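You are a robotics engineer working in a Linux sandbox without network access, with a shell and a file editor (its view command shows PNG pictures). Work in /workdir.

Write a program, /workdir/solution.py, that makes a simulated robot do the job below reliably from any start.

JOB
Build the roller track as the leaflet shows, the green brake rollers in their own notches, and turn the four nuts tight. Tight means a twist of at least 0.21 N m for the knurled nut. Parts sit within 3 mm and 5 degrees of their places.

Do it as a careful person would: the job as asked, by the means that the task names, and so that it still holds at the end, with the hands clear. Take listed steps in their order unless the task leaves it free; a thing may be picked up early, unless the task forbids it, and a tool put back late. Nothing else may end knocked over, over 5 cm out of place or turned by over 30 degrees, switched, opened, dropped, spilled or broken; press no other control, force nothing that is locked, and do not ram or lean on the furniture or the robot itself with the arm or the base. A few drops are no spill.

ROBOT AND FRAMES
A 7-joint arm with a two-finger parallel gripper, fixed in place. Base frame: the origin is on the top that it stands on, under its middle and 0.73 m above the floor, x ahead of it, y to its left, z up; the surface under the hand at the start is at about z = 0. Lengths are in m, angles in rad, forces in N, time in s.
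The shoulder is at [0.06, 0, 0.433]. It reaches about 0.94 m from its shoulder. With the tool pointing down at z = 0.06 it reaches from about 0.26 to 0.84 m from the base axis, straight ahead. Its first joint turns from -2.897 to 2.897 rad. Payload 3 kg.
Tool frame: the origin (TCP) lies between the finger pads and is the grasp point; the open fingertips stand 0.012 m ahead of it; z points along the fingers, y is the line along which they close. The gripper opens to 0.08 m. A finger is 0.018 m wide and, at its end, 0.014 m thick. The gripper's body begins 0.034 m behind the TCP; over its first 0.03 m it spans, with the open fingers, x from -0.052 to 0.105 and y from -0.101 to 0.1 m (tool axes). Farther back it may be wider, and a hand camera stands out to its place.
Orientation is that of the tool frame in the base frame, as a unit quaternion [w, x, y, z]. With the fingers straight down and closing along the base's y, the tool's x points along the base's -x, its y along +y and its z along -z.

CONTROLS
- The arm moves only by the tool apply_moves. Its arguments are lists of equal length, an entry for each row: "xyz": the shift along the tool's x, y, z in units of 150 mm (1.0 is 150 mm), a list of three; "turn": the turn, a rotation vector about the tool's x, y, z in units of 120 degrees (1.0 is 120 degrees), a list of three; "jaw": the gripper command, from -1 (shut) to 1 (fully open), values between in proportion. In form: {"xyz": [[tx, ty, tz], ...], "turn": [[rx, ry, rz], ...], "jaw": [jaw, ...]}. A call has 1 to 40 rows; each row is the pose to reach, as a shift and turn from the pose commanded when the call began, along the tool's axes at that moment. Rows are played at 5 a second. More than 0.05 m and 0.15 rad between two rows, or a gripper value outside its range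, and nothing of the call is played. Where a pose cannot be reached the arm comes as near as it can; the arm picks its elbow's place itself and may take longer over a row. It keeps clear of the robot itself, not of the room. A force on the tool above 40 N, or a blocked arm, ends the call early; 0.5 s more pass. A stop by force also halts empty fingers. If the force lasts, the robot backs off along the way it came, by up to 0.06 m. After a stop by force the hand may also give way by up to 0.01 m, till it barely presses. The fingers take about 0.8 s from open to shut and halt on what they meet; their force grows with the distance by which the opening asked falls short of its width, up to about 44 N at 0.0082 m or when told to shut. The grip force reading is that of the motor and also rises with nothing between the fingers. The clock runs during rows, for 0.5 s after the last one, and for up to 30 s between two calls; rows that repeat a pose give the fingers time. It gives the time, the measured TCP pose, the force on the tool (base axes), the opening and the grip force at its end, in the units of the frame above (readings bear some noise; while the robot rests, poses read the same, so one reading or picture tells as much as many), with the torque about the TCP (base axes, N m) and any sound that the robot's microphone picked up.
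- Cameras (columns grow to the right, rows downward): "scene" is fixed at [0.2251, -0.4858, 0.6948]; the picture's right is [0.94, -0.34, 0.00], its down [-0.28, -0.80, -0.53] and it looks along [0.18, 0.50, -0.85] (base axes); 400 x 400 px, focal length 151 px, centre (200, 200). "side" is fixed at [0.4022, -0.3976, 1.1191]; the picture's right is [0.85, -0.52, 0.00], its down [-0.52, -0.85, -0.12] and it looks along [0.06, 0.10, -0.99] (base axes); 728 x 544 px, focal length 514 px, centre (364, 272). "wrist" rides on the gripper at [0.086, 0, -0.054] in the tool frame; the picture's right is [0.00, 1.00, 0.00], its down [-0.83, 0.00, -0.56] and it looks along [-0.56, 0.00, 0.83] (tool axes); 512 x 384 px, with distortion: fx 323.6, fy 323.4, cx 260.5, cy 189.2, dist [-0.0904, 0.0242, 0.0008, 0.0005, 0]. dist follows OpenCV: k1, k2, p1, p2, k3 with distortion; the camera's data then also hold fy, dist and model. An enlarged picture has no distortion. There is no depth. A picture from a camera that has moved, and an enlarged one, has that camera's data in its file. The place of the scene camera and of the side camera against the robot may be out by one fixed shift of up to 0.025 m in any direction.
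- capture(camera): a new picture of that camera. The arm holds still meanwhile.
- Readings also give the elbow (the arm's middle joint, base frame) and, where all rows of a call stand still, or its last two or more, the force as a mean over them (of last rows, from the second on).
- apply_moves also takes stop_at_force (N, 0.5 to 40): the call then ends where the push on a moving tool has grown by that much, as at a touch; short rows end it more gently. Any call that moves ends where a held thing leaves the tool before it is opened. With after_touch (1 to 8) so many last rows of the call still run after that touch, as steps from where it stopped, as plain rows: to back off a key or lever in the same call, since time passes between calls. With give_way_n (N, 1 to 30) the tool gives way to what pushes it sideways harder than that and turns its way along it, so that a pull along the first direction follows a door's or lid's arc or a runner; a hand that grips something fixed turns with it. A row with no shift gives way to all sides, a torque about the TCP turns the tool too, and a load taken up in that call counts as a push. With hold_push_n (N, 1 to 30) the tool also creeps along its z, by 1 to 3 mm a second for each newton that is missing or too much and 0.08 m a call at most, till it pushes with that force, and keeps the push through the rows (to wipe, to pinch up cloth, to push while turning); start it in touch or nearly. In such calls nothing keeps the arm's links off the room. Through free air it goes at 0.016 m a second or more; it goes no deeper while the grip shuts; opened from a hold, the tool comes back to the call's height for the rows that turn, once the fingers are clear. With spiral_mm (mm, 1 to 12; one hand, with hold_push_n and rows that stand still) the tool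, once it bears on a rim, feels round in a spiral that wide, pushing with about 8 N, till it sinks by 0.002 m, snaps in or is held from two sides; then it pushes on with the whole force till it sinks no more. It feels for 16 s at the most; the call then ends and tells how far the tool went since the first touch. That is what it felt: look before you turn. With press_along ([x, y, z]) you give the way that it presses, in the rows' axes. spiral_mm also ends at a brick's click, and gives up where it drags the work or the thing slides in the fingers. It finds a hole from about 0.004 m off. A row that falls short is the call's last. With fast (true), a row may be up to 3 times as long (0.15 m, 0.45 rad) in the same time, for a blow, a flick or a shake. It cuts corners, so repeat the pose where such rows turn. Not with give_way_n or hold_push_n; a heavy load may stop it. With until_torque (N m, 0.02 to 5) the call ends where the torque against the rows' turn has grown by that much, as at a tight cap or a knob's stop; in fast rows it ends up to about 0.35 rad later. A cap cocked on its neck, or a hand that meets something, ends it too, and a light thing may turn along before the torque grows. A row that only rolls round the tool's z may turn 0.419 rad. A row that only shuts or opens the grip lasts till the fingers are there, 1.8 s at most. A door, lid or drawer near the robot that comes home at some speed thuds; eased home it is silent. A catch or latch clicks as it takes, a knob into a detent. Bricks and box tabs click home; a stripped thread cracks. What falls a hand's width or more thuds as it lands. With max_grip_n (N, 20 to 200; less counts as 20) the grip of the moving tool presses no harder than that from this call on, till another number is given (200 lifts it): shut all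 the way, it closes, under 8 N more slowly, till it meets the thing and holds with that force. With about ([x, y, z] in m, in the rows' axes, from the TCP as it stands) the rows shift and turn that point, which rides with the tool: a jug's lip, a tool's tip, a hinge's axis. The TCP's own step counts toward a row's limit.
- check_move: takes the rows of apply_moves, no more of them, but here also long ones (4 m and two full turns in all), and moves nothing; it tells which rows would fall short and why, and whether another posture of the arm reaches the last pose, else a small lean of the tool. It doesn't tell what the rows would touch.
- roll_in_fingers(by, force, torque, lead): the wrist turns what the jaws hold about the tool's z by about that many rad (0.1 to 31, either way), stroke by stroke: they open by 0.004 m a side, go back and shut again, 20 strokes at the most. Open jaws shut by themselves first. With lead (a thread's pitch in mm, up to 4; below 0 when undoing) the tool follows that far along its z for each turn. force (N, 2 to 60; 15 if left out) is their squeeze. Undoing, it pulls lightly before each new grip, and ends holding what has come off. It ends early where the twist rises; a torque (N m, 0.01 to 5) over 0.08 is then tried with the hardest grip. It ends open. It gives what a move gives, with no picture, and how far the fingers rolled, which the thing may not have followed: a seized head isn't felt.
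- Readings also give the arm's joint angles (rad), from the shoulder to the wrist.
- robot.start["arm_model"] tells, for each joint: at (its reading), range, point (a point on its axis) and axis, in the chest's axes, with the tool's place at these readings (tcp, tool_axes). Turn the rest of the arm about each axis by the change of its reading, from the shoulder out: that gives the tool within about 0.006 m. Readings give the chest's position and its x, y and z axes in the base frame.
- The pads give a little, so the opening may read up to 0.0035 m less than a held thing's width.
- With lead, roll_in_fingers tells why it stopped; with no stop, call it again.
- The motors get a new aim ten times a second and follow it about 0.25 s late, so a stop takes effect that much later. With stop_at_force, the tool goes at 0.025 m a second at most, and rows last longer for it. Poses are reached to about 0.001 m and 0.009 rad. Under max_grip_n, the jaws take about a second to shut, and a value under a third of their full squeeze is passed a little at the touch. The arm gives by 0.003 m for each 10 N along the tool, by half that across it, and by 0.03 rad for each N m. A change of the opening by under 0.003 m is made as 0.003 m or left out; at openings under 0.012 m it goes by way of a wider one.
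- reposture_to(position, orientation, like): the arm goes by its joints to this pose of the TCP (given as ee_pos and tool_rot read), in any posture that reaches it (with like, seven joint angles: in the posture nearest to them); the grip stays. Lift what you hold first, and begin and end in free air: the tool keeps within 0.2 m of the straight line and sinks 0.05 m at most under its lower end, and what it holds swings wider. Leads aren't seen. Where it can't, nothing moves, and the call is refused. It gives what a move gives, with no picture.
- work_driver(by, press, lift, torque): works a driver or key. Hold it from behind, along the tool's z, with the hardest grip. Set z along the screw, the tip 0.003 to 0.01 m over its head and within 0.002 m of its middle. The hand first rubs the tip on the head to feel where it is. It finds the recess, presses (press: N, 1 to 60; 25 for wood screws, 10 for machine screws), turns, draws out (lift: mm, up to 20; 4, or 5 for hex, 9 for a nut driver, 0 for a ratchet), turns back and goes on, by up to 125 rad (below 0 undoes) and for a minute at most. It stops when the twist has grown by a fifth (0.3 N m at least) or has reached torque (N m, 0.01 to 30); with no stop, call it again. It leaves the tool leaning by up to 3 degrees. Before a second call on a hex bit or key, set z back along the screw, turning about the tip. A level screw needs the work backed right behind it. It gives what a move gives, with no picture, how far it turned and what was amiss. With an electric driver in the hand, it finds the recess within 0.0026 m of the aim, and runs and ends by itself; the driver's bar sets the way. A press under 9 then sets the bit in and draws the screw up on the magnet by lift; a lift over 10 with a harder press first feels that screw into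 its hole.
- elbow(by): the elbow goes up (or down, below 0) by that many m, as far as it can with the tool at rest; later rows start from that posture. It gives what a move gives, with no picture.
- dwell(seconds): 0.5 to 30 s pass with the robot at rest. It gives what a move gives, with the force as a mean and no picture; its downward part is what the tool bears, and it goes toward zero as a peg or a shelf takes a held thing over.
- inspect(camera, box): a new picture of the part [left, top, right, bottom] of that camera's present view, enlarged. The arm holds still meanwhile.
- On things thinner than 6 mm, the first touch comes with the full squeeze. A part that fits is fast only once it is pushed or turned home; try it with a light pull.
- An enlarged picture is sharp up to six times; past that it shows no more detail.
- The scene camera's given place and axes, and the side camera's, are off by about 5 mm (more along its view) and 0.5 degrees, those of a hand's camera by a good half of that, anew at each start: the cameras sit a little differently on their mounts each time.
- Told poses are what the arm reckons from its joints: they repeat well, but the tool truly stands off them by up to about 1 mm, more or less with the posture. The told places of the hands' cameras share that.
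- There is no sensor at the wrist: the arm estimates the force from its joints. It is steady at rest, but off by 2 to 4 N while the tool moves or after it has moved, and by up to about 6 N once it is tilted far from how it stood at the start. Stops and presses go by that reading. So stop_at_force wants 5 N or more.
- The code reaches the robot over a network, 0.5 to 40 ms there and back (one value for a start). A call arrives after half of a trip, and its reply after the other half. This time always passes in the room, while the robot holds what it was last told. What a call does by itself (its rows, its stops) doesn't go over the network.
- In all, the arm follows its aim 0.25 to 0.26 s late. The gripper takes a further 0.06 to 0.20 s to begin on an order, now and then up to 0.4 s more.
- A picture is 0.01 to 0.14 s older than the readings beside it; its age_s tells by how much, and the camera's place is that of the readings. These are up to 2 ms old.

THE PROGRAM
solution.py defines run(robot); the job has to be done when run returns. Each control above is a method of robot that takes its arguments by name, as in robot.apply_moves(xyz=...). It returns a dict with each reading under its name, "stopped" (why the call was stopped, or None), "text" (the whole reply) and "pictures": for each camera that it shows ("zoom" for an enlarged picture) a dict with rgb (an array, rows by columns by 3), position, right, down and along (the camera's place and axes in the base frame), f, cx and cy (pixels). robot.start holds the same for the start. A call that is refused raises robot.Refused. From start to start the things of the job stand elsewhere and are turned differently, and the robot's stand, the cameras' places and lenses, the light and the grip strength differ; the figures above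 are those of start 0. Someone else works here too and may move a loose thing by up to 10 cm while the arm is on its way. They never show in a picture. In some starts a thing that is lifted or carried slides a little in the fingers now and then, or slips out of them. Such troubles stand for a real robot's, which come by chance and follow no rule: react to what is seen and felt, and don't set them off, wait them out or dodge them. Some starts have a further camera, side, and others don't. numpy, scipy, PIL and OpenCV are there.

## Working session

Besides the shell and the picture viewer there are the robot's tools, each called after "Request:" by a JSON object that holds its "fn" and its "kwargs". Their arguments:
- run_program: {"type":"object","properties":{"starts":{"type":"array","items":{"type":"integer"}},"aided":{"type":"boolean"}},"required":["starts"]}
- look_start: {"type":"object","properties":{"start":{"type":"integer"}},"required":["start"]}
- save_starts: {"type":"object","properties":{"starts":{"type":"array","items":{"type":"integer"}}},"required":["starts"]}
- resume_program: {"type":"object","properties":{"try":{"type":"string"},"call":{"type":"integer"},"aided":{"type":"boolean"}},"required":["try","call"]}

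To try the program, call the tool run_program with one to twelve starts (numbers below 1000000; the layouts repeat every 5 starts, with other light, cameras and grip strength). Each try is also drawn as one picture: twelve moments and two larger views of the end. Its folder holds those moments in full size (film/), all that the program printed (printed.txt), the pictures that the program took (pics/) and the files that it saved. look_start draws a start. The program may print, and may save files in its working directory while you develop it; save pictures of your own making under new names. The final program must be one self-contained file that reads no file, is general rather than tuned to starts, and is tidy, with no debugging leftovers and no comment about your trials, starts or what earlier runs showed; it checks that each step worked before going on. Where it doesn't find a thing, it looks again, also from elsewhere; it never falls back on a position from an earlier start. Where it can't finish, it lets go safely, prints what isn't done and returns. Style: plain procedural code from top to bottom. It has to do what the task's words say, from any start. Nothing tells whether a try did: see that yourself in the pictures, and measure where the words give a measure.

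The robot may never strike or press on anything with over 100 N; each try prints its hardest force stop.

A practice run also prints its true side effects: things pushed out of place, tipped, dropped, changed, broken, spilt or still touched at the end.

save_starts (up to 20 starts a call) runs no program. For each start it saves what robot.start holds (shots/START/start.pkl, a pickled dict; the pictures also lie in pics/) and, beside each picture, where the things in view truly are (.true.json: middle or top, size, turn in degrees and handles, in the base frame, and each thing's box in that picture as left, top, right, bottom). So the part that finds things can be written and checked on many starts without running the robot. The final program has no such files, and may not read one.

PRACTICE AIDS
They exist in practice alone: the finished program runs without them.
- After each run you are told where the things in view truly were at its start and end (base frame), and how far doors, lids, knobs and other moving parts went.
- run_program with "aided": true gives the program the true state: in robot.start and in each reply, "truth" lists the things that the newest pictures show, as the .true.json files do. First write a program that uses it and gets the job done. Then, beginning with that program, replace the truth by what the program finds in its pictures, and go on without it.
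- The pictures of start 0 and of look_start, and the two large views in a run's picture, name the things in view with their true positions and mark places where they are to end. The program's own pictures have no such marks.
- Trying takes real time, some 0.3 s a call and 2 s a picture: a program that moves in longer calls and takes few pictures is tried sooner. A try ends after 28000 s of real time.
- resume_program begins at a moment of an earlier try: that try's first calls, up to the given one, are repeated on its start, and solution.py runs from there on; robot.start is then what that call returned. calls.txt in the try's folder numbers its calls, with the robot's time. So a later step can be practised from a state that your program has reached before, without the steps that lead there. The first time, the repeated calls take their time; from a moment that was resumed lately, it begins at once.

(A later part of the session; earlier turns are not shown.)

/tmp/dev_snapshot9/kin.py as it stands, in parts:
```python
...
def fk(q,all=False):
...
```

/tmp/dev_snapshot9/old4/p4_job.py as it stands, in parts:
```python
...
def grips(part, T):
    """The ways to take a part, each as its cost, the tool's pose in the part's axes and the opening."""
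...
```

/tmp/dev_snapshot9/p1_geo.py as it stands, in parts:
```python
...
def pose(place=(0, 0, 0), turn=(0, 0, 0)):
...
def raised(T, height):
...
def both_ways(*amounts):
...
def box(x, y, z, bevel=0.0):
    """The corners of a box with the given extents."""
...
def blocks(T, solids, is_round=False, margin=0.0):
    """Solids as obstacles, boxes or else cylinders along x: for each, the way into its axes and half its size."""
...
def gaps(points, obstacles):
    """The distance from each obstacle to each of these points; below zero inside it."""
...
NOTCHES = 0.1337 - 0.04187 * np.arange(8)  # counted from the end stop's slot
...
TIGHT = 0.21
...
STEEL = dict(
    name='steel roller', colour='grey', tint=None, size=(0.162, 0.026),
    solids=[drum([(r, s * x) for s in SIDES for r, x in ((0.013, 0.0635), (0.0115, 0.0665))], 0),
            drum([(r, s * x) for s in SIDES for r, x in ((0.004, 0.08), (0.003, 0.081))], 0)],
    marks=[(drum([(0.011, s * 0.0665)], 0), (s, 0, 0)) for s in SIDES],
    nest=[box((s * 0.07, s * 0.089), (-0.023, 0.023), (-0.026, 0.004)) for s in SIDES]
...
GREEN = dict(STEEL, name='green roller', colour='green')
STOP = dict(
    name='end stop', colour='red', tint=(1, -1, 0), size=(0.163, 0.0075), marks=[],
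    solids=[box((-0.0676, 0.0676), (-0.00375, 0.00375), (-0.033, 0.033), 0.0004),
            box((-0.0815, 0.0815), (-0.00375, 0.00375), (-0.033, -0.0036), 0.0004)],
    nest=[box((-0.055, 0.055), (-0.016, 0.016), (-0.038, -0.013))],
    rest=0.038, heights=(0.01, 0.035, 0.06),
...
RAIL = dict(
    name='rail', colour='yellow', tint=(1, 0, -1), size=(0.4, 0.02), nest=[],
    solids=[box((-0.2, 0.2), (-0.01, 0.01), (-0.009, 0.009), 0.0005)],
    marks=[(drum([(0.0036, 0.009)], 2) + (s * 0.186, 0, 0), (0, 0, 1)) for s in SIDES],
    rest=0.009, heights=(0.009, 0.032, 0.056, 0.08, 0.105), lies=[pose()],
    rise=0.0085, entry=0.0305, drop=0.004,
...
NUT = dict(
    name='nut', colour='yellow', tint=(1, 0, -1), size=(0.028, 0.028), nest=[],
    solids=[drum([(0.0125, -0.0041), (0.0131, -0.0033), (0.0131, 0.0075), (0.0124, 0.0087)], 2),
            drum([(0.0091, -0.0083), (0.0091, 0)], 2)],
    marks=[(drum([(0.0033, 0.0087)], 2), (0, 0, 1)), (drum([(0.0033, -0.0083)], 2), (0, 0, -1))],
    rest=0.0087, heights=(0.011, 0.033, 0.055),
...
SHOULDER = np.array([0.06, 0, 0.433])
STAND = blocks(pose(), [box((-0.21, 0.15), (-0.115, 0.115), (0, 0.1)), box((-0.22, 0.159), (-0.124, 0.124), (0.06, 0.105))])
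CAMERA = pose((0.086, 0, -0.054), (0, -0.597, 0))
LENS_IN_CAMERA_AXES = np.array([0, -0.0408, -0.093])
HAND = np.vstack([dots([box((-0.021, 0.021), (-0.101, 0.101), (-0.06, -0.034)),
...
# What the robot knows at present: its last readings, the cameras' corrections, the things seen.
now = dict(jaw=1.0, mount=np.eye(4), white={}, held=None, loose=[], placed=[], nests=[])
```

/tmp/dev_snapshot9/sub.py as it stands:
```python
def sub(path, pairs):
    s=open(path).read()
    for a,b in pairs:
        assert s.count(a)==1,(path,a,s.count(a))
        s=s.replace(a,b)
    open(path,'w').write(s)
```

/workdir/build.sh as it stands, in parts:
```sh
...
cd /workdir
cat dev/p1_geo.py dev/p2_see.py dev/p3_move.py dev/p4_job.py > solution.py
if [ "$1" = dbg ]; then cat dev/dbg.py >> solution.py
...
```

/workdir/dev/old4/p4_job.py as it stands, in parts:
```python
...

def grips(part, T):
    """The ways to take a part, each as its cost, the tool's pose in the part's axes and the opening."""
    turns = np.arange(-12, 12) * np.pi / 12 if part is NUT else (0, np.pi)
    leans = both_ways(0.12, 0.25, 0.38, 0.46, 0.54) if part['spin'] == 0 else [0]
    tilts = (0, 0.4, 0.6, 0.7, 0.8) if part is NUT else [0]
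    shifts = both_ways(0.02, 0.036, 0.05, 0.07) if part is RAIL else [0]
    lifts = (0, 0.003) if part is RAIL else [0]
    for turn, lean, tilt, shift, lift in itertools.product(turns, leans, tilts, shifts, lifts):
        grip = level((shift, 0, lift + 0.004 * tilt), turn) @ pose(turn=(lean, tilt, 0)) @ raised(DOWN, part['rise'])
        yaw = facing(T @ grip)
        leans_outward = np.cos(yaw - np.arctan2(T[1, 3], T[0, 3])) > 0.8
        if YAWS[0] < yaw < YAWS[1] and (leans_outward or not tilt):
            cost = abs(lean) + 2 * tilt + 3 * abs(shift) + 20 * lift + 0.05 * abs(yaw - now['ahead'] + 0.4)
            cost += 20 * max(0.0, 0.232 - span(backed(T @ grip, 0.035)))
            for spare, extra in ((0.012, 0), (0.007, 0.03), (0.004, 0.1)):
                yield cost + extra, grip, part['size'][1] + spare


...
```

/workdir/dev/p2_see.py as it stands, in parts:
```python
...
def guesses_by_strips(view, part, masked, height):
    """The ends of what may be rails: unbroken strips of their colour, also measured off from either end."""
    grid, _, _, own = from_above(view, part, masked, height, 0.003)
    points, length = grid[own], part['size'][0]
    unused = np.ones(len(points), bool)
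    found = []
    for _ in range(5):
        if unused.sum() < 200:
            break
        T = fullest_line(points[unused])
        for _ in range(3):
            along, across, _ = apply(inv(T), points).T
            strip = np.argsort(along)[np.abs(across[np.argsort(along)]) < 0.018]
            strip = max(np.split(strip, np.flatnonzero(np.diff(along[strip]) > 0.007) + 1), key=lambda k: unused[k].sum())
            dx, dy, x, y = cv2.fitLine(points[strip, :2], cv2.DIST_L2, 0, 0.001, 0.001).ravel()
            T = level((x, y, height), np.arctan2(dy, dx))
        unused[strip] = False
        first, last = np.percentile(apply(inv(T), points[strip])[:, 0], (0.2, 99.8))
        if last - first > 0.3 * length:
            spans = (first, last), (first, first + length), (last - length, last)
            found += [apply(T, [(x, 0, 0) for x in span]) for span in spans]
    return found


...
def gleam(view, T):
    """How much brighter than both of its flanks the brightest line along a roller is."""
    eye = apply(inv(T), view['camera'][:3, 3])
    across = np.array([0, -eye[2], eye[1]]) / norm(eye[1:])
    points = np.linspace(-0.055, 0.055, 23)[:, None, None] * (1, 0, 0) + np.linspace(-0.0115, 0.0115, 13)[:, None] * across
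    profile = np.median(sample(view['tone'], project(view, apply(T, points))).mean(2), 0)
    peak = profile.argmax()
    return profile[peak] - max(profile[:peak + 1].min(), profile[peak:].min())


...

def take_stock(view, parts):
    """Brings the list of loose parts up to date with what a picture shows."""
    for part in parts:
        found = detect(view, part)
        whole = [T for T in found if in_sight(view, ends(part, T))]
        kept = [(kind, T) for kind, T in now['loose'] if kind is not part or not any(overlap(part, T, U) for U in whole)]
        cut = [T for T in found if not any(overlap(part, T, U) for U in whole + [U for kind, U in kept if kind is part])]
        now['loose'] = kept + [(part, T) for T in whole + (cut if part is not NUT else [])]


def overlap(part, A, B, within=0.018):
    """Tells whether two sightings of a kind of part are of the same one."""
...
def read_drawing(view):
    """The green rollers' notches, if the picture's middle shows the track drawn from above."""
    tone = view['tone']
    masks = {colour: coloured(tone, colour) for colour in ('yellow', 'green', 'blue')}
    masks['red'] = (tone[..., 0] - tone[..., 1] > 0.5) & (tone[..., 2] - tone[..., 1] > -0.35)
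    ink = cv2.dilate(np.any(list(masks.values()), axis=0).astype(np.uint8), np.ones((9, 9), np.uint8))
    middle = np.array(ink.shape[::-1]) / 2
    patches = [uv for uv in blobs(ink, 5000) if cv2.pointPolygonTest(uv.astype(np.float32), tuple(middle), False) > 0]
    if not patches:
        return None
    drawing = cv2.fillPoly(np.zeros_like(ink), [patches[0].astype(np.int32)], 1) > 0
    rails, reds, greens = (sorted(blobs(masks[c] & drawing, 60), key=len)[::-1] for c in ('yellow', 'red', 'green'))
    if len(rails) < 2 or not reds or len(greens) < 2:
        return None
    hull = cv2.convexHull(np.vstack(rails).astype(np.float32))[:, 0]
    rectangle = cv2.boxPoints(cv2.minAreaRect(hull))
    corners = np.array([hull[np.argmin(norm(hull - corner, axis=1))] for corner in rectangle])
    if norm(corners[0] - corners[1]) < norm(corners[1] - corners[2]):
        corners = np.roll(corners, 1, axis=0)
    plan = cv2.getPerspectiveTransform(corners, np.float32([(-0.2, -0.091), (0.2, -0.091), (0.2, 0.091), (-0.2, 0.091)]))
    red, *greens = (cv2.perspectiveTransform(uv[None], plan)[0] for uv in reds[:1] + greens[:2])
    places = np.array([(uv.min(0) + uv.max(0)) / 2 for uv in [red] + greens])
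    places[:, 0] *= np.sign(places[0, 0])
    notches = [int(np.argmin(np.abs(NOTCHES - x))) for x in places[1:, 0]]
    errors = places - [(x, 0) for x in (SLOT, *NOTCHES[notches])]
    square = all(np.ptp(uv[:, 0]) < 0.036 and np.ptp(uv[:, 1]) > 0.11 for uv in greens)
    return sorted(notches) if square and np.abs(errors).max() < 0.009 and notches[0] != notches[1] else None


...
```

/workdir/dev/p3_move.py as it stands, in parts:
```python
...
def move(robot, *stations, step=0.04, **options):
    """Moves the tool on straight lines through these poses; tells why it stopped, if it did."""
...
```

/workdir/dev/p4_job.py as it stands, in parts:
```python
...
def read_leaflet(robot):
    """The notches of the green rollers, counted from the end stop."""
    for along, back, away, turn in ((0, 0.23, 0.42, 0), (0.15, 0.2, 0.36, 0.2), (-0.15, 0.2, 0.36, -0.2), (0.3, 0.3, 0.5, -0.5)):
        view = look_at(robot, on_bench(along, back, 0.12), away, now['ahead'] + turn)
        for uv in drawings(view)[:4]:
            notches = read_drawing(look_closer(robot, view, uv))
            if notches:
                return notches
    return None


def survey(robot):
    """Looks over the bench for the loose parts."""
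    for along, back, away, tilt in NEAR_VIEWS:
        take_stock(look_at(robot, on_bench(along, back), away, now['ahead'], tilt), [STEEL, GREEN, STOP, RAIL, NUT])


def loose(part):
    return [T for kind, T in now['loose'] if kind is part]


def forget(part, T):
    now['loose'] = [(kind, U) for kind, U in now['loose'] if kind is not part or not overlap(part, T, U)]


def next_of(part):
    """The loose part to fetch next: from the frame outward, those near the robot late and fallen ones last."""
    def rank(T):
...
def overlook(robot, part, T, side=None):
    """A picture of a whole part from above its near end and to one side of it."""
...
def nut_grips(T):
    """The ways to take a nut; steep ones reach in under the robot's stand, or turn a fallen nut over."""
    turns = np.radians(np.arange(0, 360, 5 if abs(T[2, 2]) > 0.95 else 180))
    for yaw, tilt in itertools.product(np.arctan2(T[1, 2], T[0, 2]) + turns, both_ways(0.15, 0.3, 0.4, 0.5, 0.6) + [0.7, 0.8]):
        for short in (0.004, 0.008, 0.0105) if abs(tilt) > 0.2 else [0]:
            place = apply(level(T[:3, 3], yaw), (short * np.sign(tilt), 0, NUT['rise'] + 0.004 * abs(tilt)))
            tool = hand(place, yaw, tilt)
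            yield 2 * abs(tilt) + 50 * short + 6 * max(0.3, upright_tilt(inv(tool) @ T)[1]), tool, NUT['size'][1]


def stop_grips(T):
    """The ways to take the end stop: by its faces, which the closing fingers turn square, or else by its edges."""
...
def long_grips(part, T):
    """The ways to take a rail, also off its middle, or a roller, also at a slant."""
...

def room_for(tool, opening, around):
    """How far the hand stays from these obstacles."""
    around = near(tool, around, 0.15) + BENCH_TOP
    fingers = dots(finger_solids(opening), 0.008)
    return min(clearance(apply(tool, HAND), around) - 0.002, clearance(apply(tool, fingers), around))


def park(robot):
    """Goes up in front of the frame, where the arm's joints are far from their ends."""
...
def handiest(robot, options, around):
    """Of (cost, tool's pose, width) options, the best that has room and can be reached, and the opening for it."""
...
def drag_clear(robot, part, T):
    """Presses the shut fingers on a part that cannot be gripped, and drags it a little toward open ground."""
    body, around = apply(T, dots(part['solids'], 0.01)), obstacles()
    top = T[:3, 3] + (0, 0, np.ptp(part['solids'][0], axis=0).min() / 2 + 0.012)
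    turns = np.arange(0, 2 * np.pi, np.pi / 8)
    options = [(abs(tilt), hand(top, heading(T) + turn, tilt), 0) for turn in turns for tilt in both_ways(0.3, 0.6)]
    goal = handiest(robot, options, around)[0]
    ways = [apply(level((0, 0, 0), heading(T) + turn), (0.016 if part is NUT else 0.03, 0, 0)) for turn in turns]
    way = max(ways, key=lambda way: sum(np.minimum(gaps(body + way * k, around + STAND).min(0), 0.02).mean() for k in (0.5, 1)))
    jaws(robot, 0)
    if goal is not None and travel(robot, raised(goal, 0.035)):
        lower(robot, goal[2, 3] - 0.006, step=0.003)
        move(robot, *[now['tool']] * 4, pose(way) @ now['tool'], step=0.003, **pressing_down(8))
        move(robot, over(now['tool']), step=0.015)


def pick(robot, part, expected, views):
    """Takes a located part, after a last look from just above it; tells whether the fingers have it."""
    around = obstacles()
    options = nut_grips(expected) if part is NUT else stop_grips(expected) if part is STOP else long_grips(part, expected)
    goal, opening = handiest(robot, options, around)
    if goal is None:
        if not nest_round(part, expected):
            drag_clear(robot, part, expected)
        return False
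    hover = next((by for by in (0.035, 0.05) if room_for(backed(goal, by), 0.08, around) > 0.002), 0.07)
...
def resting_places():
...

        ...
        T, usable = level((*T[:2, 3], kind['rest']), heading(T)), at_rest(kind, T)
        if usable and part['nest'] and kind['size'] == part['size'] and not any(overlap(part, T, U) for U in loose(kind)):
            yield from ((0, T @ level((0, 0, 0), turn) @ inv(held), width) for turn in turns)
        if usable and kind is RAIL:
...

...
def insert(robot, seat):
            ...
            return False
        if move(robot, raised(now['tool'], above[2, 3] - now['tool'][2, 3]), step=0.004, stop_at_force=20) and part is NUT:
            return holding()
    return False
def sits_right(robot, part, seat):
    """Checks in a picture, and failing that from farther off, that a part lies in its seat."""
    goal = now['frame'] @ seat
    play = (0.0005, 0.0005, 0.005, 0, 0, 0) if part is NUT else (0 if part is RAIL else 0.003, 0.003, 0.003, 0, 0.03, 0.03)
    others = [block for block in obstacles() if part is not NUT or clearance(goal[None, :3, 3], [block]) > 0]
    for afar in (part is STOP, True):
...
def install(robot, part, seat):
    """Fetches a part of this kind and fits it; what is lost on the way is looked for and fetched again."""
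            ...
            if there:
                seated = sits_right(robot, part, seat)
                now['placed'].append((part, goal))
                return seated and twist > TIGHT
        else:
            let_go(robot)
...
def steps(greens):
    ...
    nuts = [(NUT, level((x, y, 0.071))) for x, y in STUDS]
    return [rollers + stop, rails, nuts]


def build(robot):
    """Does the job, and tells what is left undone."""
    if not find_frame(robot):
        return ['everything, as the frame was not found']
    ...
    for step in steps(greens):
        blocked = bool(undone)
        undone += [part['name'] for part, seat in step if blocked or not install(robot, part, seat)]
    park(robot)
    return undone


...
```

View /workdir/v/a.png

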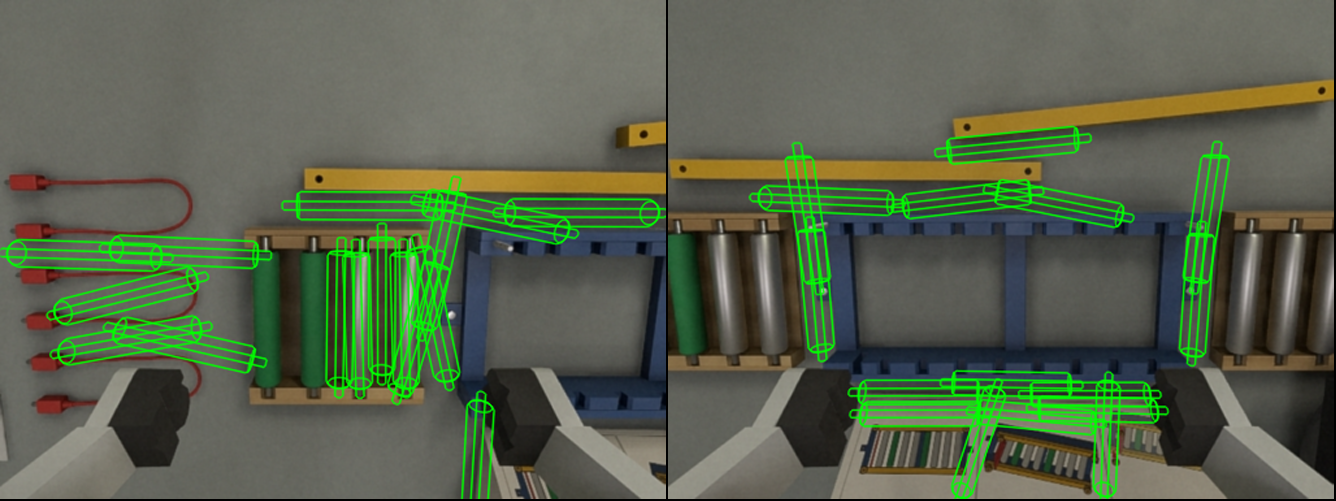

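```bash
cd /workdir/dev; python3 - <<'E'
from sub import sub
sub('p1_geo.py',[('''STAND = blocks(pose(), [box((-0.21, 0.15), (-0.115, 0.115), (0, 0.1)), box((-0.22, 0.159), (-0.124, 0.124), (0.06, 0.105))])
''','''STAND = blocks(pose(), [box((-0.21, 0.15), (-0.115, 0.115), (0, 0.1)),
                        box((-0.22, 0.159), (-0.124, 0.124), (0.06, 0.105))])
'''),("placed=[], nests=[])","placed=[], nests=[], faults=[])")])
sub('p2_see.py',[('''            strip = max(np.split(strip, np.flatnonzero(np.diff(along[strip]) > 0.007) + 1), key=lambda k: unused[k].sum())
''','''            pieces = np.split(strip, np.flatnonzero(np.diff(along[strip]) > 0.007) + 1)
            strip = max(pieces, key=lambda piece: unused[piece].sum())
'''),('''    points = np.linspace(-0.055, 0.055, 23)[:, None, None] * (1, 0, 0) + np.linspace(-0.0115, 0.0115, 13)[:, None] * across
''','''    axis = np.linspace(-0.055, 0.055, 23)[:, None, None] * (1, 0, 0)
    points = axis + np.linspace(-0.0115, 0.0115, 13)[:, None] * across
'''),('''        kept = [(kind, T) for kind, T in now['loose'] if kind is not part or not any(overlap(part, T, U) for U in whole)]
        cut = [T for T in found if not any(overlap(part, T, U) for U in whole + [U for kind, U in kept if kind is part])]
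        now['loose'] = kept + [(part, T) for T in whole + (cut if part is not NUT else [])]
''','''        for T in whole:
            forget(part, T)
        cut = [T for T in found if part is not NUT and not any(overlap(part, T, U) for U in whole + loose(part))]
        now['loose'] += [(part, T) for T in whole + cut]
'''),('''def take_stock(view, parts):
''','''def loose(part):
    return [T for kind, T in now['loose'] if kind is part]


def forget(part, T):
    now['loose'] = [(kind, U) for kind, U in now['loose'] if kind is not part or not overlap(part, T, U)]


def take_stock(view, parts):
'''),('''    plan = cv2.getPerspectiveTransform(corners, np.float32([(-0.2, -0.091), (0.2, -0.091), (0.2, 0.091), (-0.2, 0.091)]))
''','''    true_corners = np.float32([(-0.2, -0.091), (0.2, -0.091), (0.2, 0.091), (-0.2, 0.091)])
    plan = cv2.getPerspectiveTransform(corners, true_corners)
''')])
sub('p4_job.py',[('''def loose(part):
    return [T for kind, T in now['loose'] if kind is part]


def forget(part, T):
    now['loose'] = [(kind, U) for kind, U in now['loose'] if kind is not part or not overlap(part, T, U)]


''',''),
('''    for along, back, away, turn in ((0, 0.23, 0.42, 0), (0.15, 0.2, 0.36, 0.2), (-0.15, 0.2, 0.36, -0.2), (0.3, 0.3, 0.5, -0.5)):
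''','''    places = (0, 0.23, 0.42, 0), (0.15, 0.2, 0.36, 0.2), (-0.15, 0.2, 0.36, -0.2), (0.3, 0.3, 0.5, -0.5)
    for along, back, away, turn in places:
'''),
('''    for yaw, tilt in itertools.product(np.arctan2(T[1, 2], T[0, 2]) + turns, both_ways(0.15, 0.3, 0.4, 0.5, 0.6) + [0.7, 0.8]):
''','''    tilts = both_ways(0.15, 0.3, 0.4, 0.5, 0.6) + [0.7, 0.8]
    for yaw, tilt in itertools.product(np.arctan2(T[1, 2], T[0, 2]) + turns, tilts):
'''),
('''    way = max(ways, key=lambda way: sum(np.minimum(gaps(body + way * k, around + STAND).min(0), 0.02).mean() for k in (0.5, 1)))
''','''    paths = [np.vstack([body + way / 2, body + way]) for way in ways]
    way = ways[np.argmax([np.minimum(gaps(path, around + STAND).min(0), 0.02).mean() for path in paths])]
'''),
('''    options = nut_grips(expected) if part is NUT else stop_grips(expected) if part is STOP else long_grips(part, expected)
    goal, opening = handiest(robot, options, around)
''','''    goal, opening = handiest(robot, grips(part, expected), around)
'''),
('''def room_for(tool, opening, around):
''','''def grips(part, T):
    return nut_grips(T) if part is NUT else stop_grips(T) if part is STOP else long_grips(part, T)


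def room_for(tool, opening, around):
'''),
('''        if usable and part['nest'] and kind['size'] == part['size'] and not any(overlap(part, T, U) for U in loose(kind)):
''','''        empty = not any(overlap(part, T, U) for U in loose(kind))
        if usable and empty and part['nest'] and kind['size'] == part['size']:
'''),
('''        if move(robot, raised(now['tool'], above[2, 3] - now['tool'][2, 3]), step=0.004, stop_at_force=20) and part is NUT:
''','''        caught = move(robot, raised(now['tool'], above[2, 3] - now['tool'][2, 3]), step=0.004, stop_at_force=20)
        if caught and part is NUT:
'''),
('''    play = (0.0005, 0.0005, 0.005, 0, 0, 0) if part is NUT else (0 if part is RAIL else 0.003, 0.003, 0.003, 0, 0.03, 0.03)
''','''    along = 0 if part is RAIL else 0.003
    play = (0.0005, 0.0005, 0.005, 0, 0, 0) if part is NUT else (along, 0.003, 0.003, 0, 0.03, 0.03)
'''),
('''    """Looks over the bench for the loose parts."""
''','''    """Looks over the bench for the loose parts; while rollers are missing, also closely round those seen."""
'''),
('''[STEEL, GREEN, STOP, RAIL, NUT])
''','''[STEEL, GREEN, STOP, RAIL, NUT])
    for T in loose(GREEN) + loose(STEEL):
        if len(loose(GREEN) + loose(STEEL)) < len(NOTCHES):
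            take_stock(overlook(robot, STEEL, T), [STEEL, GREEN])
'''),
('''                seated = sits_right(robot, part, seat)
                now['placed'].append((part, goal))
                return seated and twist > TIGHT
''','''                if twist < TIGHT or not sits_right(robot, part, seat):
                    now['faults'].append('tightening a nut')
                now['placed'].append((part, goal))
                return True
'''),
("    return [rollers + stop, rails, nuts]\n","    return [rollers, stop, rails, nuts]\n"),
('''    """Does the job, and tells what is left undone."""
''','''    """Does the job, and tells what is left undone. A part that can't be fitted is tried again at its step's end."""
'''),
('''        blocked = bool(undone)
        undone += [part['name'] for part, seat in step if blocked or not install(robot, part, seat)]
    park(robot)
    return undone
''','''        for _ in range(0 if undone else 2):
            step = [(part, seat) for part, seat in step if not install(robot, part, seat)]
        undone += [part['name'] for part, _ in step]
    park(robot)
    return undone + now['faults']
''')])
E
cd ..; ./build.sh; awk 'length>120{print FILENAME":"FNR": "length}' dev/p?_*.py; ./lg 057_start55 64 90 200 | grep -v "check\|view " | cut -c1-200 | tail -32; grep -h "40\.[0-9]* N\|force on the tool rose\|above" runs/057_start5[569]/log.txt runs/057_start64/log.txt | cut -c1-260
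```

```text
[ 68 93.3] . apply 7 [750.5,-334.3,145.0,71.2,0.2,-0.0] w 0.0794 F [0.0,0.7,-1.0] M 0.03 G 0.0 q [-0.5,1.1,0.1,1.1,-0.1,1.0,-1.6] 
[ 70 94.8] . apply 5 [682.9,-310.4,145.9,71.2,0.2,-0.3] w 0.0794 F [0.6,0.2,-0.9] M 0.01 G 0.1 q [-0.6,0.8,0.1,1.6,-0.1,0.7,-1.6] 
[ 72 96.4] . apply 5 [616.1,-288.4,146.5,71.2,-0.4,0.1] w 0.0794 F [0.5,0.3,-0.7] M -0.07 G 0.2 q [-0.6,0.7,0.1,1.9,-0.1,0.6,-1.6] 
[ 73 96.4] detect_astray ((view22,view23,view24),green roller,[695.9,-272.8,19.7,71.3,-5.0,0.1],0.0905,0.45)
[ 73 96.4] <- detect_astray ([697.3,-269.3,22.9,71.7,4.3,0.1])
[ 73 96.4] <- examine ([697.3,-269.3,22.9,71.7,4.3,0.1],(view22,view23,view24))
[ 73 96.4] <- search ([697.3,-269.3,22.9,71.7,4.3,0.1],(view22,view23,view24))
[ 73 96.4] pick (,green roller,[697.3,-269.3,22.9,71.7,4.3,0.1],(view22,view23,view24))
[ 73 96.4] handiest False None
[ 74 96.4] handiest [697.3,-269.3,47.9,71.7,0.0,0.0] 0.012
[ 75 106.8] . apply 1 [616.1,-288.3,146.3,71.2,-0.4,0.3] w 0.0 F [0.5,0.2,-0.6] M -0.08 G 26.4
[ 76 108.3] . apply 5 [697.3,-268.7,82.1,71.6,0.1,0.3] w 0.0 F [-0.7,0.0,-1.2] M -0.05 G 26.3 q [-0.5,1.0,0.1,1.5,-0.1,0.7,-1.6] 
[ 77 111.6] . apply 14 s9 [697.5,-269.1,45.0,71.7,0.2,0.1] w 0.0 F [1.7,-0.1,4.4] M -0.09 G 26.7 q [-0.5,1.1,0.1,1.5,-0.2,0.6,-1.6] 
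[ 78 114.9] . apply 14 {'hold_push_n': 8,'press_along': [-0.0032403675479785394,-0.0023413753182680934,0.9999920089579581]} [707.3,-243.7,44.6,71.6,0.6,-0.0] w 0.0 F [-3.3,-5.1,9.3] M 0.06 G 26.7 q [-
[ 79 116.4] . apply 5 [706.3,-240.9,101.6,71.8,0.1,0.2] w 0.0 F [0.1,0.5,-2.2] M 0.01 G 26.6 q [-0.5,0.9,0.1,1.6,-0.1,0.7,-1.5] 
[ 79 116.4] <- pick False
[ 80 118.0] . apply 1 [706.1,-240.8,102.2,71.7,0.2,-0.0] w 0.0799 F [0.5,0.2,-1.1] M 0.05 G 0.1
[ 80 118.0] search (,green roller,[697.3,-269.3,22.9,71.7,4.3,0.1])
[ 81 120.3] . apply 9 [697.4,-386.6,280.4,90.0,-0.1,-0.1] w 0.0799 F [0.4,-0.1,-0.7] M 0.04 G 0.1 q [-0.7,0.8,0.2,1.3,-0.2,1.1,-2.0] 
[ 82 120.3] detect_astray ((view25),green roller,[697.3,-269.3,36.0,0.0,0.0,0.0],1.5,0.35)
[ 82 120.3] <- detect_astray ([704.9,-255.6,26.8,71.6,3.2,-0.0])
[ 82 120.3] examine (,green roller,[704.9,-255.6,26.8,71.6,3.2,-0.0])
[ 83 123.1] . apply 7 [760.0,-315.9,152.4,71.8,0.2,-0.0] w 0.0799 F [-0.1,-0.4,-1.0] M -0.1 G 0.0 q [-0.5,1.1,0.1,1.1,-0.1,1.0,-1.6] 
[ 85 124.6] . apply 5 [691.6,-293.6,153.5,71.8,0.1,-0.1] w 0.0799 F [0.3,0.0,-0.4] M 0.1 G 0.1 q [-0.5,0.8,0.1,1.6,-0.1,0.7,-1.6] 
[ 87 126.2] . apply 5 [625.3,-270.9,152.9,71.3,0.1,0.2] w 0.0799 F [-0.2,-0.5,-0.3] M -0.01 G 0.0 q [-0.6,0.7,0.1,1.9,-0.1,0.6,-1.6] 
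[ 88 126.2] detect_astray ((view26,view27,view28),green roller,[704.9,-255.6,26.8,71.6,3.2,-0.0],0.0905,0.45)
[ 88 126.2] <- detect_astray ([705.2,-251.3,20.0,71.4,1.9,0.0])
[ 88 126.2] <- examine ([705.2,-251.3,20.0,71.4,1.9,0.0],(view26,view27,view28))
[ 88 126.2] <- search ([705.2,-251.3,20.0,71.4,1.9,0.0],(view26,view27,view28))
[ 88 126.2] pick (,green roller,[705.2,-251.3,20.0,71.4,1.9,0.0],(view26,view27,view28))
[ 89 126.2] handiest [705.3,-251.0,28.0,71.4,1.9,0.0] 0.038
[ 90 133.2] . apply 6 [706.2,-249.1,63.0,71.6,1.6,0.2] w 0.0799 F [0.9,1.0,-0.1] M -0.02 G 0.1 q [-0.4,1.0,0.1,1.5,-0.2,0.6,-1.5] 
```

```bash
cd /workdir; for s in 55 56 59 64; do echo == $s; grep -h "stopped" runs/057_start$s/log.txt | grep -v "changed by as much\|left the tool" | sed 's/{.*}//' | cut -c1-250; done; for d in runs/057*; do echo -n "${d: -2}: "; grep -h "<- wring" $d/log.txt | awk '{printf "%.2f ", $NF}'; grep -o "w 0.02[5-7].* G [0-9.]*" $d/log.txt | tail -1 | sed 's/.*G/G/'; done
```

```text
== 55
[ 228  225.9]    . apply 2  [872.3, -209.7, 31.0, 90.4, -0.1, -26.4] w 0.025 F [7.6, -0.2, -1.3] M 0.13 G 36.8 q  stopped in row 2: the force on the tool passed its limit at 40 N (the readings are from after the stop); the commanded pose is now the m
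[ 229  226.8]    . apply 17  [872.2, -208.8, 30.5, 90.4, 0.0, -26.6] w 0.025 F [6.5, -0.7, -3.9] M 0.43 G 37.1 q [-0.4, 1.6, 0.3, 0.6, -0.2, 0.5, -1.9] stopped in row 2: the force on the tool passed its limit at 40 N (the readings are from after the 
[ 230  227.6]    . apply 6  [872.3, -208.6, 29.9, 90.3, -0.0, -26.7] w 0.025 F [5.0, -0.8, -2.9] M 0.27 G 37.5 q [-0.4, 1.6, 0.3, 0.6, -0.2, 0.5, -1.9] stopped in row 1: the force on the tool passed its limit at 40 N (the readings are from after the 
[ 231  228.4]    . apply 17  [872.2, -208.9, 31.3, 90.3, -0.0, -26.7] w 0.025 F [3.3, -0.1, -1.6] M -0.09 G 36.4 q [-0.4, 1.6, 0.3, 0.7, -0.2, 0.5, -1.9] stopped in row 2: the force on the tool passed its limit at 40 N (the readings are from after th
[ 232  229.3]    . apply 6  [872.3, -208.2, 30.0, 90.3, -0.0, -27.1] w 0.025 F [0.2, 0.3, -2.0] M 0.11 G 36.6 q [-0.4, 1.6, 0.3, 0.7, -0.2, 0.5, -1.9] stopped in row 1: the force on the tool passed its limit at 40 N (the readings are from after the s
[ 386  458.5]    . apply 8  [94.6, -400.8, 36.1, 5.9, 45.6, -0.4] w 0.0401 F [-1.5, 0.1, 0.6] M -0.11 G 0.1 q [0.0, 1.3, -0.8, 2.4, 0.8, 0.5, -1.5] stopped in row 6: the arm was blocked (forearm on something outside); the commanded pose is now the me
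[ 391  466.6]    . apply 14  [78.0, -402.0, 38.0, 75.0, 0.2, -0.0] w 0.0 F [0.3, 0.3, -0.8] M -0.16 G 0.0 q [-1.5, 0.7, 0.0, 2.5, 0.3, -0.1, -3.0] stopped in row 12: the force on the tool passed its limit at 40 N (the readings are from after the stop
[ 392  468.5]    . apply 10  [77.1, -402.0, 38.2, 75.0, 0.0, -0.0] w 0.0 F [0.3, 0.4, 0.6] M 0.05 G 0.0 q [-1.5, 0.7, 0.0, 2.5, 0.3, -0.1, -3.0] stopped in row 7: the force on the tool passed its limit at 40 N (the readings are from after the stop); 
== 56
[ 110  154.7]     . apply 2  [483.0, -206.9, 39.7, 89.7, 2.1, -0.2] w 0.0248 F [-0.4, 0.8, 3.5] M -0.02 G 41.4 q  stopped in row 2: it sank and bears again, or is held from two sides; the commanded pose is now the measured one 
[ 220  216.4]     . apply 2  [398.8, -207.4, 39.9, 90.5, 3.2, 1.3] w 0.0248 F [-0.7, 0.4, -0.8] M -0.09 G 40.9 q  stopped in row 2: it sank and bears again, or is held from two sides; the commanded pose is now the measured one 
[ 794 1181.6]    . apply 10  [660.4, -124.4, 78.3, 52.6, -0.3, 0.1] w 0.0263 F [-2.8, -0.6, 3.1] M -0.35 G 24.6 q [-0.5, 0.8, 0.2, 1.9, -0.4, 0.5, -0.9] stopped in row 5: the force on the tool passed its limit at 40 N (the readings are from after the
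== 59
[ 456  642.8]    . apply 14  [289.1, -125.2, 78.9, 99.6, -0.2, -0.3] w 0.0276 F [0.2, 0.8, 2.1] M -0.19 G 24.5 q [-0.3, 0.5, -0.3, 3.0, -0.5, -0.3, -1.9] stopped in row 5: the force on the tool passed its limit at 40 N (the readings are from after th
[ 458  646.3]    . apply 14  [288.8, -124.8, 78.7, 85.4, 0.1, 0.1] w 0.0268 F [0.5, -0.3, 1.7] M -0.08 G 21.8 q [-0.3, 0.5, -0.3, 3.0, -0.4, -0.3, -1.7] stopped in row 6: the force on the tool passed its limit at 40 N (the readings are from after the
[ 460  650.0]    . apply 14  [289.3, -124.8, 78.9, 121.4, -0.2, -0.0] w 0.0256 F [1.3, 1.3, 1.6] M 0.13 G 18.6 q [-0.2, 0.5, -0.4, 2.9, -0.7, -0.4, -2.1] stopped in row 4: the force on the tool passed its limit at 40 N (the readings are from after th
== 64
[ 490  657.8]    . apply 14  [289.4, -122.8, 80.3, 46.0, 0.2, -0.4] w 0.0266 F [2.7, -0.5, -0.1] M -0.1 G 16.5 q [-0.7, 0.5, 0.4, 3.0, 0.5, -0.4, -1.7] stopped in row 7: the force on the tool passed its limit at 40 N (the readings are from after the 
55: 0.63 0.49 0.55 0.42 G 37.0
56: 0.73 0.54 0.69 0.47 G 41.3
57: 0.30 0.38 0.38 0.19 0.32 0.62 G 23.2
58: 0.24 0.38 0.35 0.41 0.36 G 30.0
59: 0.55 0.54 0.37 0.50 G 38.4
60: G 29.7
61: 0.20 0.49 0.53 0.32 0.50 G 25.3
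62: 0.93 0.86 0.76 0.79 G 44.9
63: 0.58 0.60 0.53 0.69 G 39.8
64: 0.39 0.46 0.33 0.35 G 32.8
```

```bash
cd /workdir; ./lg 057_start55 380 394 250 | grep -v "view " | cut -c1-250; ./lg 057_start55 224 236 250 | grep -v "view " | cut -c1-150; cd dev; python3 - <<'E'
import kin,numpy as np
np.set_printoptions(precision=3,suppress=True)
p,R,pts=kin.fk([0.0,1.3,-0.8,2.4,0.8,0.5,-1.5],True);print(p,pts)
E
```

```text
[ 380 444.9] detect_astray ((view71,view72,view73),nut,[75.5,-399.0,14.0,-176.1,87.7,176.1],0.057,0.45)
[ 380 444.9] <- detect_astray ([77.3,-401.8,13.4,7.1,89.3,0.7])
[ 380 444.9] <- examine ([77.3,-401.8,13.4,7.1,89.3,0.7],(view71,view72,view73))
[ 380 444.9] <- search ([77.3,-401.8,13.4,7.1,89.3,0.7],(view71,view72,view73))
[ 380 444.9] pick (,nut,[77.3,-401.8,13.4,7.1,89.3,0.7],(view71,view72,view73))
[ 381 444.9] handiest [81.2,-401.3,23.6,6.4,45.8,0.0] 0.04
[ 382 455.0] . apply 16 [106.1,-398.8,47.7,6.5,46.0,-0.2] w 0.0799 F [-0.5,0.4,1.6] M -0.05 G 0.0 q [0.0,1.3,-0.8,2.4,0.7,0.5,-1.5] 
[ 383 455.0] fit ((view71,view72,view73,view74),nut,[77.3,-401.8,13.4,7.1,89.3,0.7]) -> ([77.6,-401.8,13.6,-172.6,88.9,179.2],0.7784)
[ 384 456.2] . apply 1 [106.4,-397.9,48.1,6.5,45.7,-0.2] w 0.0401 F [-0.4,0.3,1.1] M -0.07 G 0.1
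[ 385 456.9] . apply 1 [102.8,-398.8,44.0,6.0,45.8,-0.2] w 0.0401 F [-1.3,0.7,1.4] M -0.02 G 0.0
[ 386 458.5] . apply 8 s9 [94.6,-400.8,36.1,5.9,45.6,-0.4] w 0.0401 F [-1.5,0.1,0.6] M -0.11 G 0.1 q [0.0,1.3,-0.8,2.4,0.8,0.5,-1.5] stopped in row 6: the arm was blocked (forearm on something outside); the commanded pose is now the measured one 
[ 387 459.2] . apply 1 [118.3,-397.7,60.4,5.9,45.6,-0.4] w 0.0401 F [-1.9,0.7,0.8] M -0.12 G 0.2
[ 388 459.2] handiest [77.6,-401.8,32.0,74.9,0.0,0.0] 0.012
[ 389 460.4] . apply 1 [119.4,-398.4,60.3,5.9,45.6,-0.4] w 0.0 F [-2.1,0.2,0.8] M -0.16 G 28.8
[ 390 463.9] . apply 15 [77.8,-401.6,67.2,75.0,0.2,-0.0] w 0.0 F [-0.9,-0.2,-0.9] M 0.1 G 28.7 q [-1.5,0.6,0.0,2.6,0.3,-0.0,-3.1] 
[ 391 466.6] . apply 14 s9 [78.0,-402.0,38.0,75.0,0.2,-0.0] w 0.0 F [0.3,0.3,-0.8] M -0.16 G 0.0 q [-1.5,0.7,0.0,2.5,0.3,-0.1,-3.0] stopped in row 12: the force on the tool passed its limit at 40 N (the readings are from after the stop); the commande
[ 392 468.5] . apply 10 {'hold_push_n': 8,'press_along': [-0.0028047516734483243,0.0003680986504384406,0.9999959989277127]} [77.1,-402.0,38.2,75.0,0.0,-0.0] w 0.0 F [0.3,0.4,0.6] M 0.05 G 0.0 q [-1.5,0.7,0.0,2.5,0.3,-0.1,-3.0] stopped in row 7: the f
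[ 393 470.0] . apply 5 [76.9,-401.5,106.7,75.0,0.2,-0.0] w 0.0 F [-0.7,0.0,-0.5] M -0.07 G 0.0 q [-1.4,0.4,-0.0,2.6,0.2,0.1,-3.0] 
[ 393 470.0] <- pick False
[ 394 471.5] . apply 1 [76.8,-401.4,106.7,75.0,0.2,-0.0] w 0.0799 F [-0.7,-0.1,-0.4] M -0.07 G 0.1
[ 394 471.5] search (,nut,[77.3,-401.8,13.4,7.1,89.3,0.7])
[ 224 220.9] . apply 1 [858.2,-207.3,60.9,90.0,0.4,-26.2] w 0.0302 F [-0.1,-0.4,-1.2] M 0.13 G 0.0
[ 225 221.6] . apply 1 [859.0,-208.7,57.1,90.0,-0.1,-26.6] w 0.0302 F [-0.3,0.3,-0.7] M 0.08 G 0.1
[ 226 224.1] . apply 8 s9 [871.8,-209.0,29.1,90.0,-0.2,-26.5] w 0.0302 F [-0.7,0.7,-0.2] M 0.1 G 0.0 q [-0.4,1.6,0.3,0.6,-0.2,0.5,-1.9] stopped in row
[ 227 225.0] . apply 1 [872.4,-209.5,29.6,90.4,-0.2,-26.6] w 0.025 F [2.4,-0.2,-0.3] M 0.16 G 37.2
[ 228 225.9] . apply 2 [872.3,-209.7,31.0,90.4,-0.1,-26.4] w 0.025 F [7.6,-0.2,-1.3] M 0.13 G 36.8 q stopped in row 2: the force on the tool passed it
[ 228 225.9] <- pick True
[ 228 225.9] insert (,[-33.8,0.0,36.0,90.0,0.0,0.0])
[ 229 226.8] . apply 17 [872.2,-208.8,30.5,90.4,0.0,-26.6] w 0.025 F [6.5,-0.7,-3.9] M 0.43 G 37.1 q [-0.4,1.6,0.3,0.6,-0.2,0.5,-1.9] stopped in row 2
[ 230 227.6] . apply 6 [872.3,-208.6,29.9,90.3,-0.0,-26.7] w 0.025 F [5.0,-0.8,-2.9] M 0.27 G 37.5 q [-0.4,1.6,0.3,0.6,-0.2,0.5,-1.9] stopped in row 1
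[ 231 228.4] . apply 17 [872.2,-208.9,31.3,90.3,-0.0,-26.7] w 0.025 F [3.3,-0.1,-1.6] M -0.09 G 36.4 q [-0.4,1.6,0.3,0.7,-0.2,0.5,-1.9] stopped in row
[ 232 229.3] . apply 6 [872.3,-208.2,30.0,90.3,-0.0,-27.1] w 0.025 F [0.2,0.3,-2.0] M 0.11 G 36.6 q [-0.4,1.6,0.3,0.7,-0.2,0.5,-1.9] stopped in row 1:
[ 233 233.3] . apply 17 [442.3,-206.6,113.6,90.2,-0.2,-0.0] w 0.0252 F [0.9,-0.5,-2.2] M 0.05 G 37.2 q [-0.7,0.4,0.1,2.5,-0.3,0.2,-1.8] 
[ 234 233.3] held [442.3,-206.4,109.5,90.2,0.1,-0.0] in [0.2,0.0,-4.1,0.0,0.3,0.0]
[ 234 233.3] fit ((view42),frame,[474.6,-205.2,0.0,0.0,0.0,0.0]) -> ([474.5,-205.2,0.0,0.0,0.0,0.0],0.9155)
[ 234 233.3] <- aim [440.7,-205.5,40.1,-90.0,0.3,-180.0]
[ 235 236.4] . apply 12 s15 [440.6,-206.2,57.0,90.2,-0.2,-0.0] w 0.0252 F [0.5,-0.5,-2.1] M 0.12 G 36.7 q [-0.6,0.6,0.0,2.5,-0.4,0.1,-1.8] 
[ 236 237.2] . apply 1 [441.1,-205.2,56.8,90.2,-0.2,-0.0] w 0.0252 F [0.1,-0.9,-2.1] M 0.01 G 36.9
[ 0.08  -0.378  0.035] [[ 0.06  -0.     0.433]
 [ 0.06  -0.     0.433]
 [ 0.365 -0.     0.518]
 [ 0.38  -0.059  0.462]
 [ 0.22  -0.289  0.187]
 [ 0.22  -0.289  0.187]
 [ 0.152 -0.378  0.105]]
```

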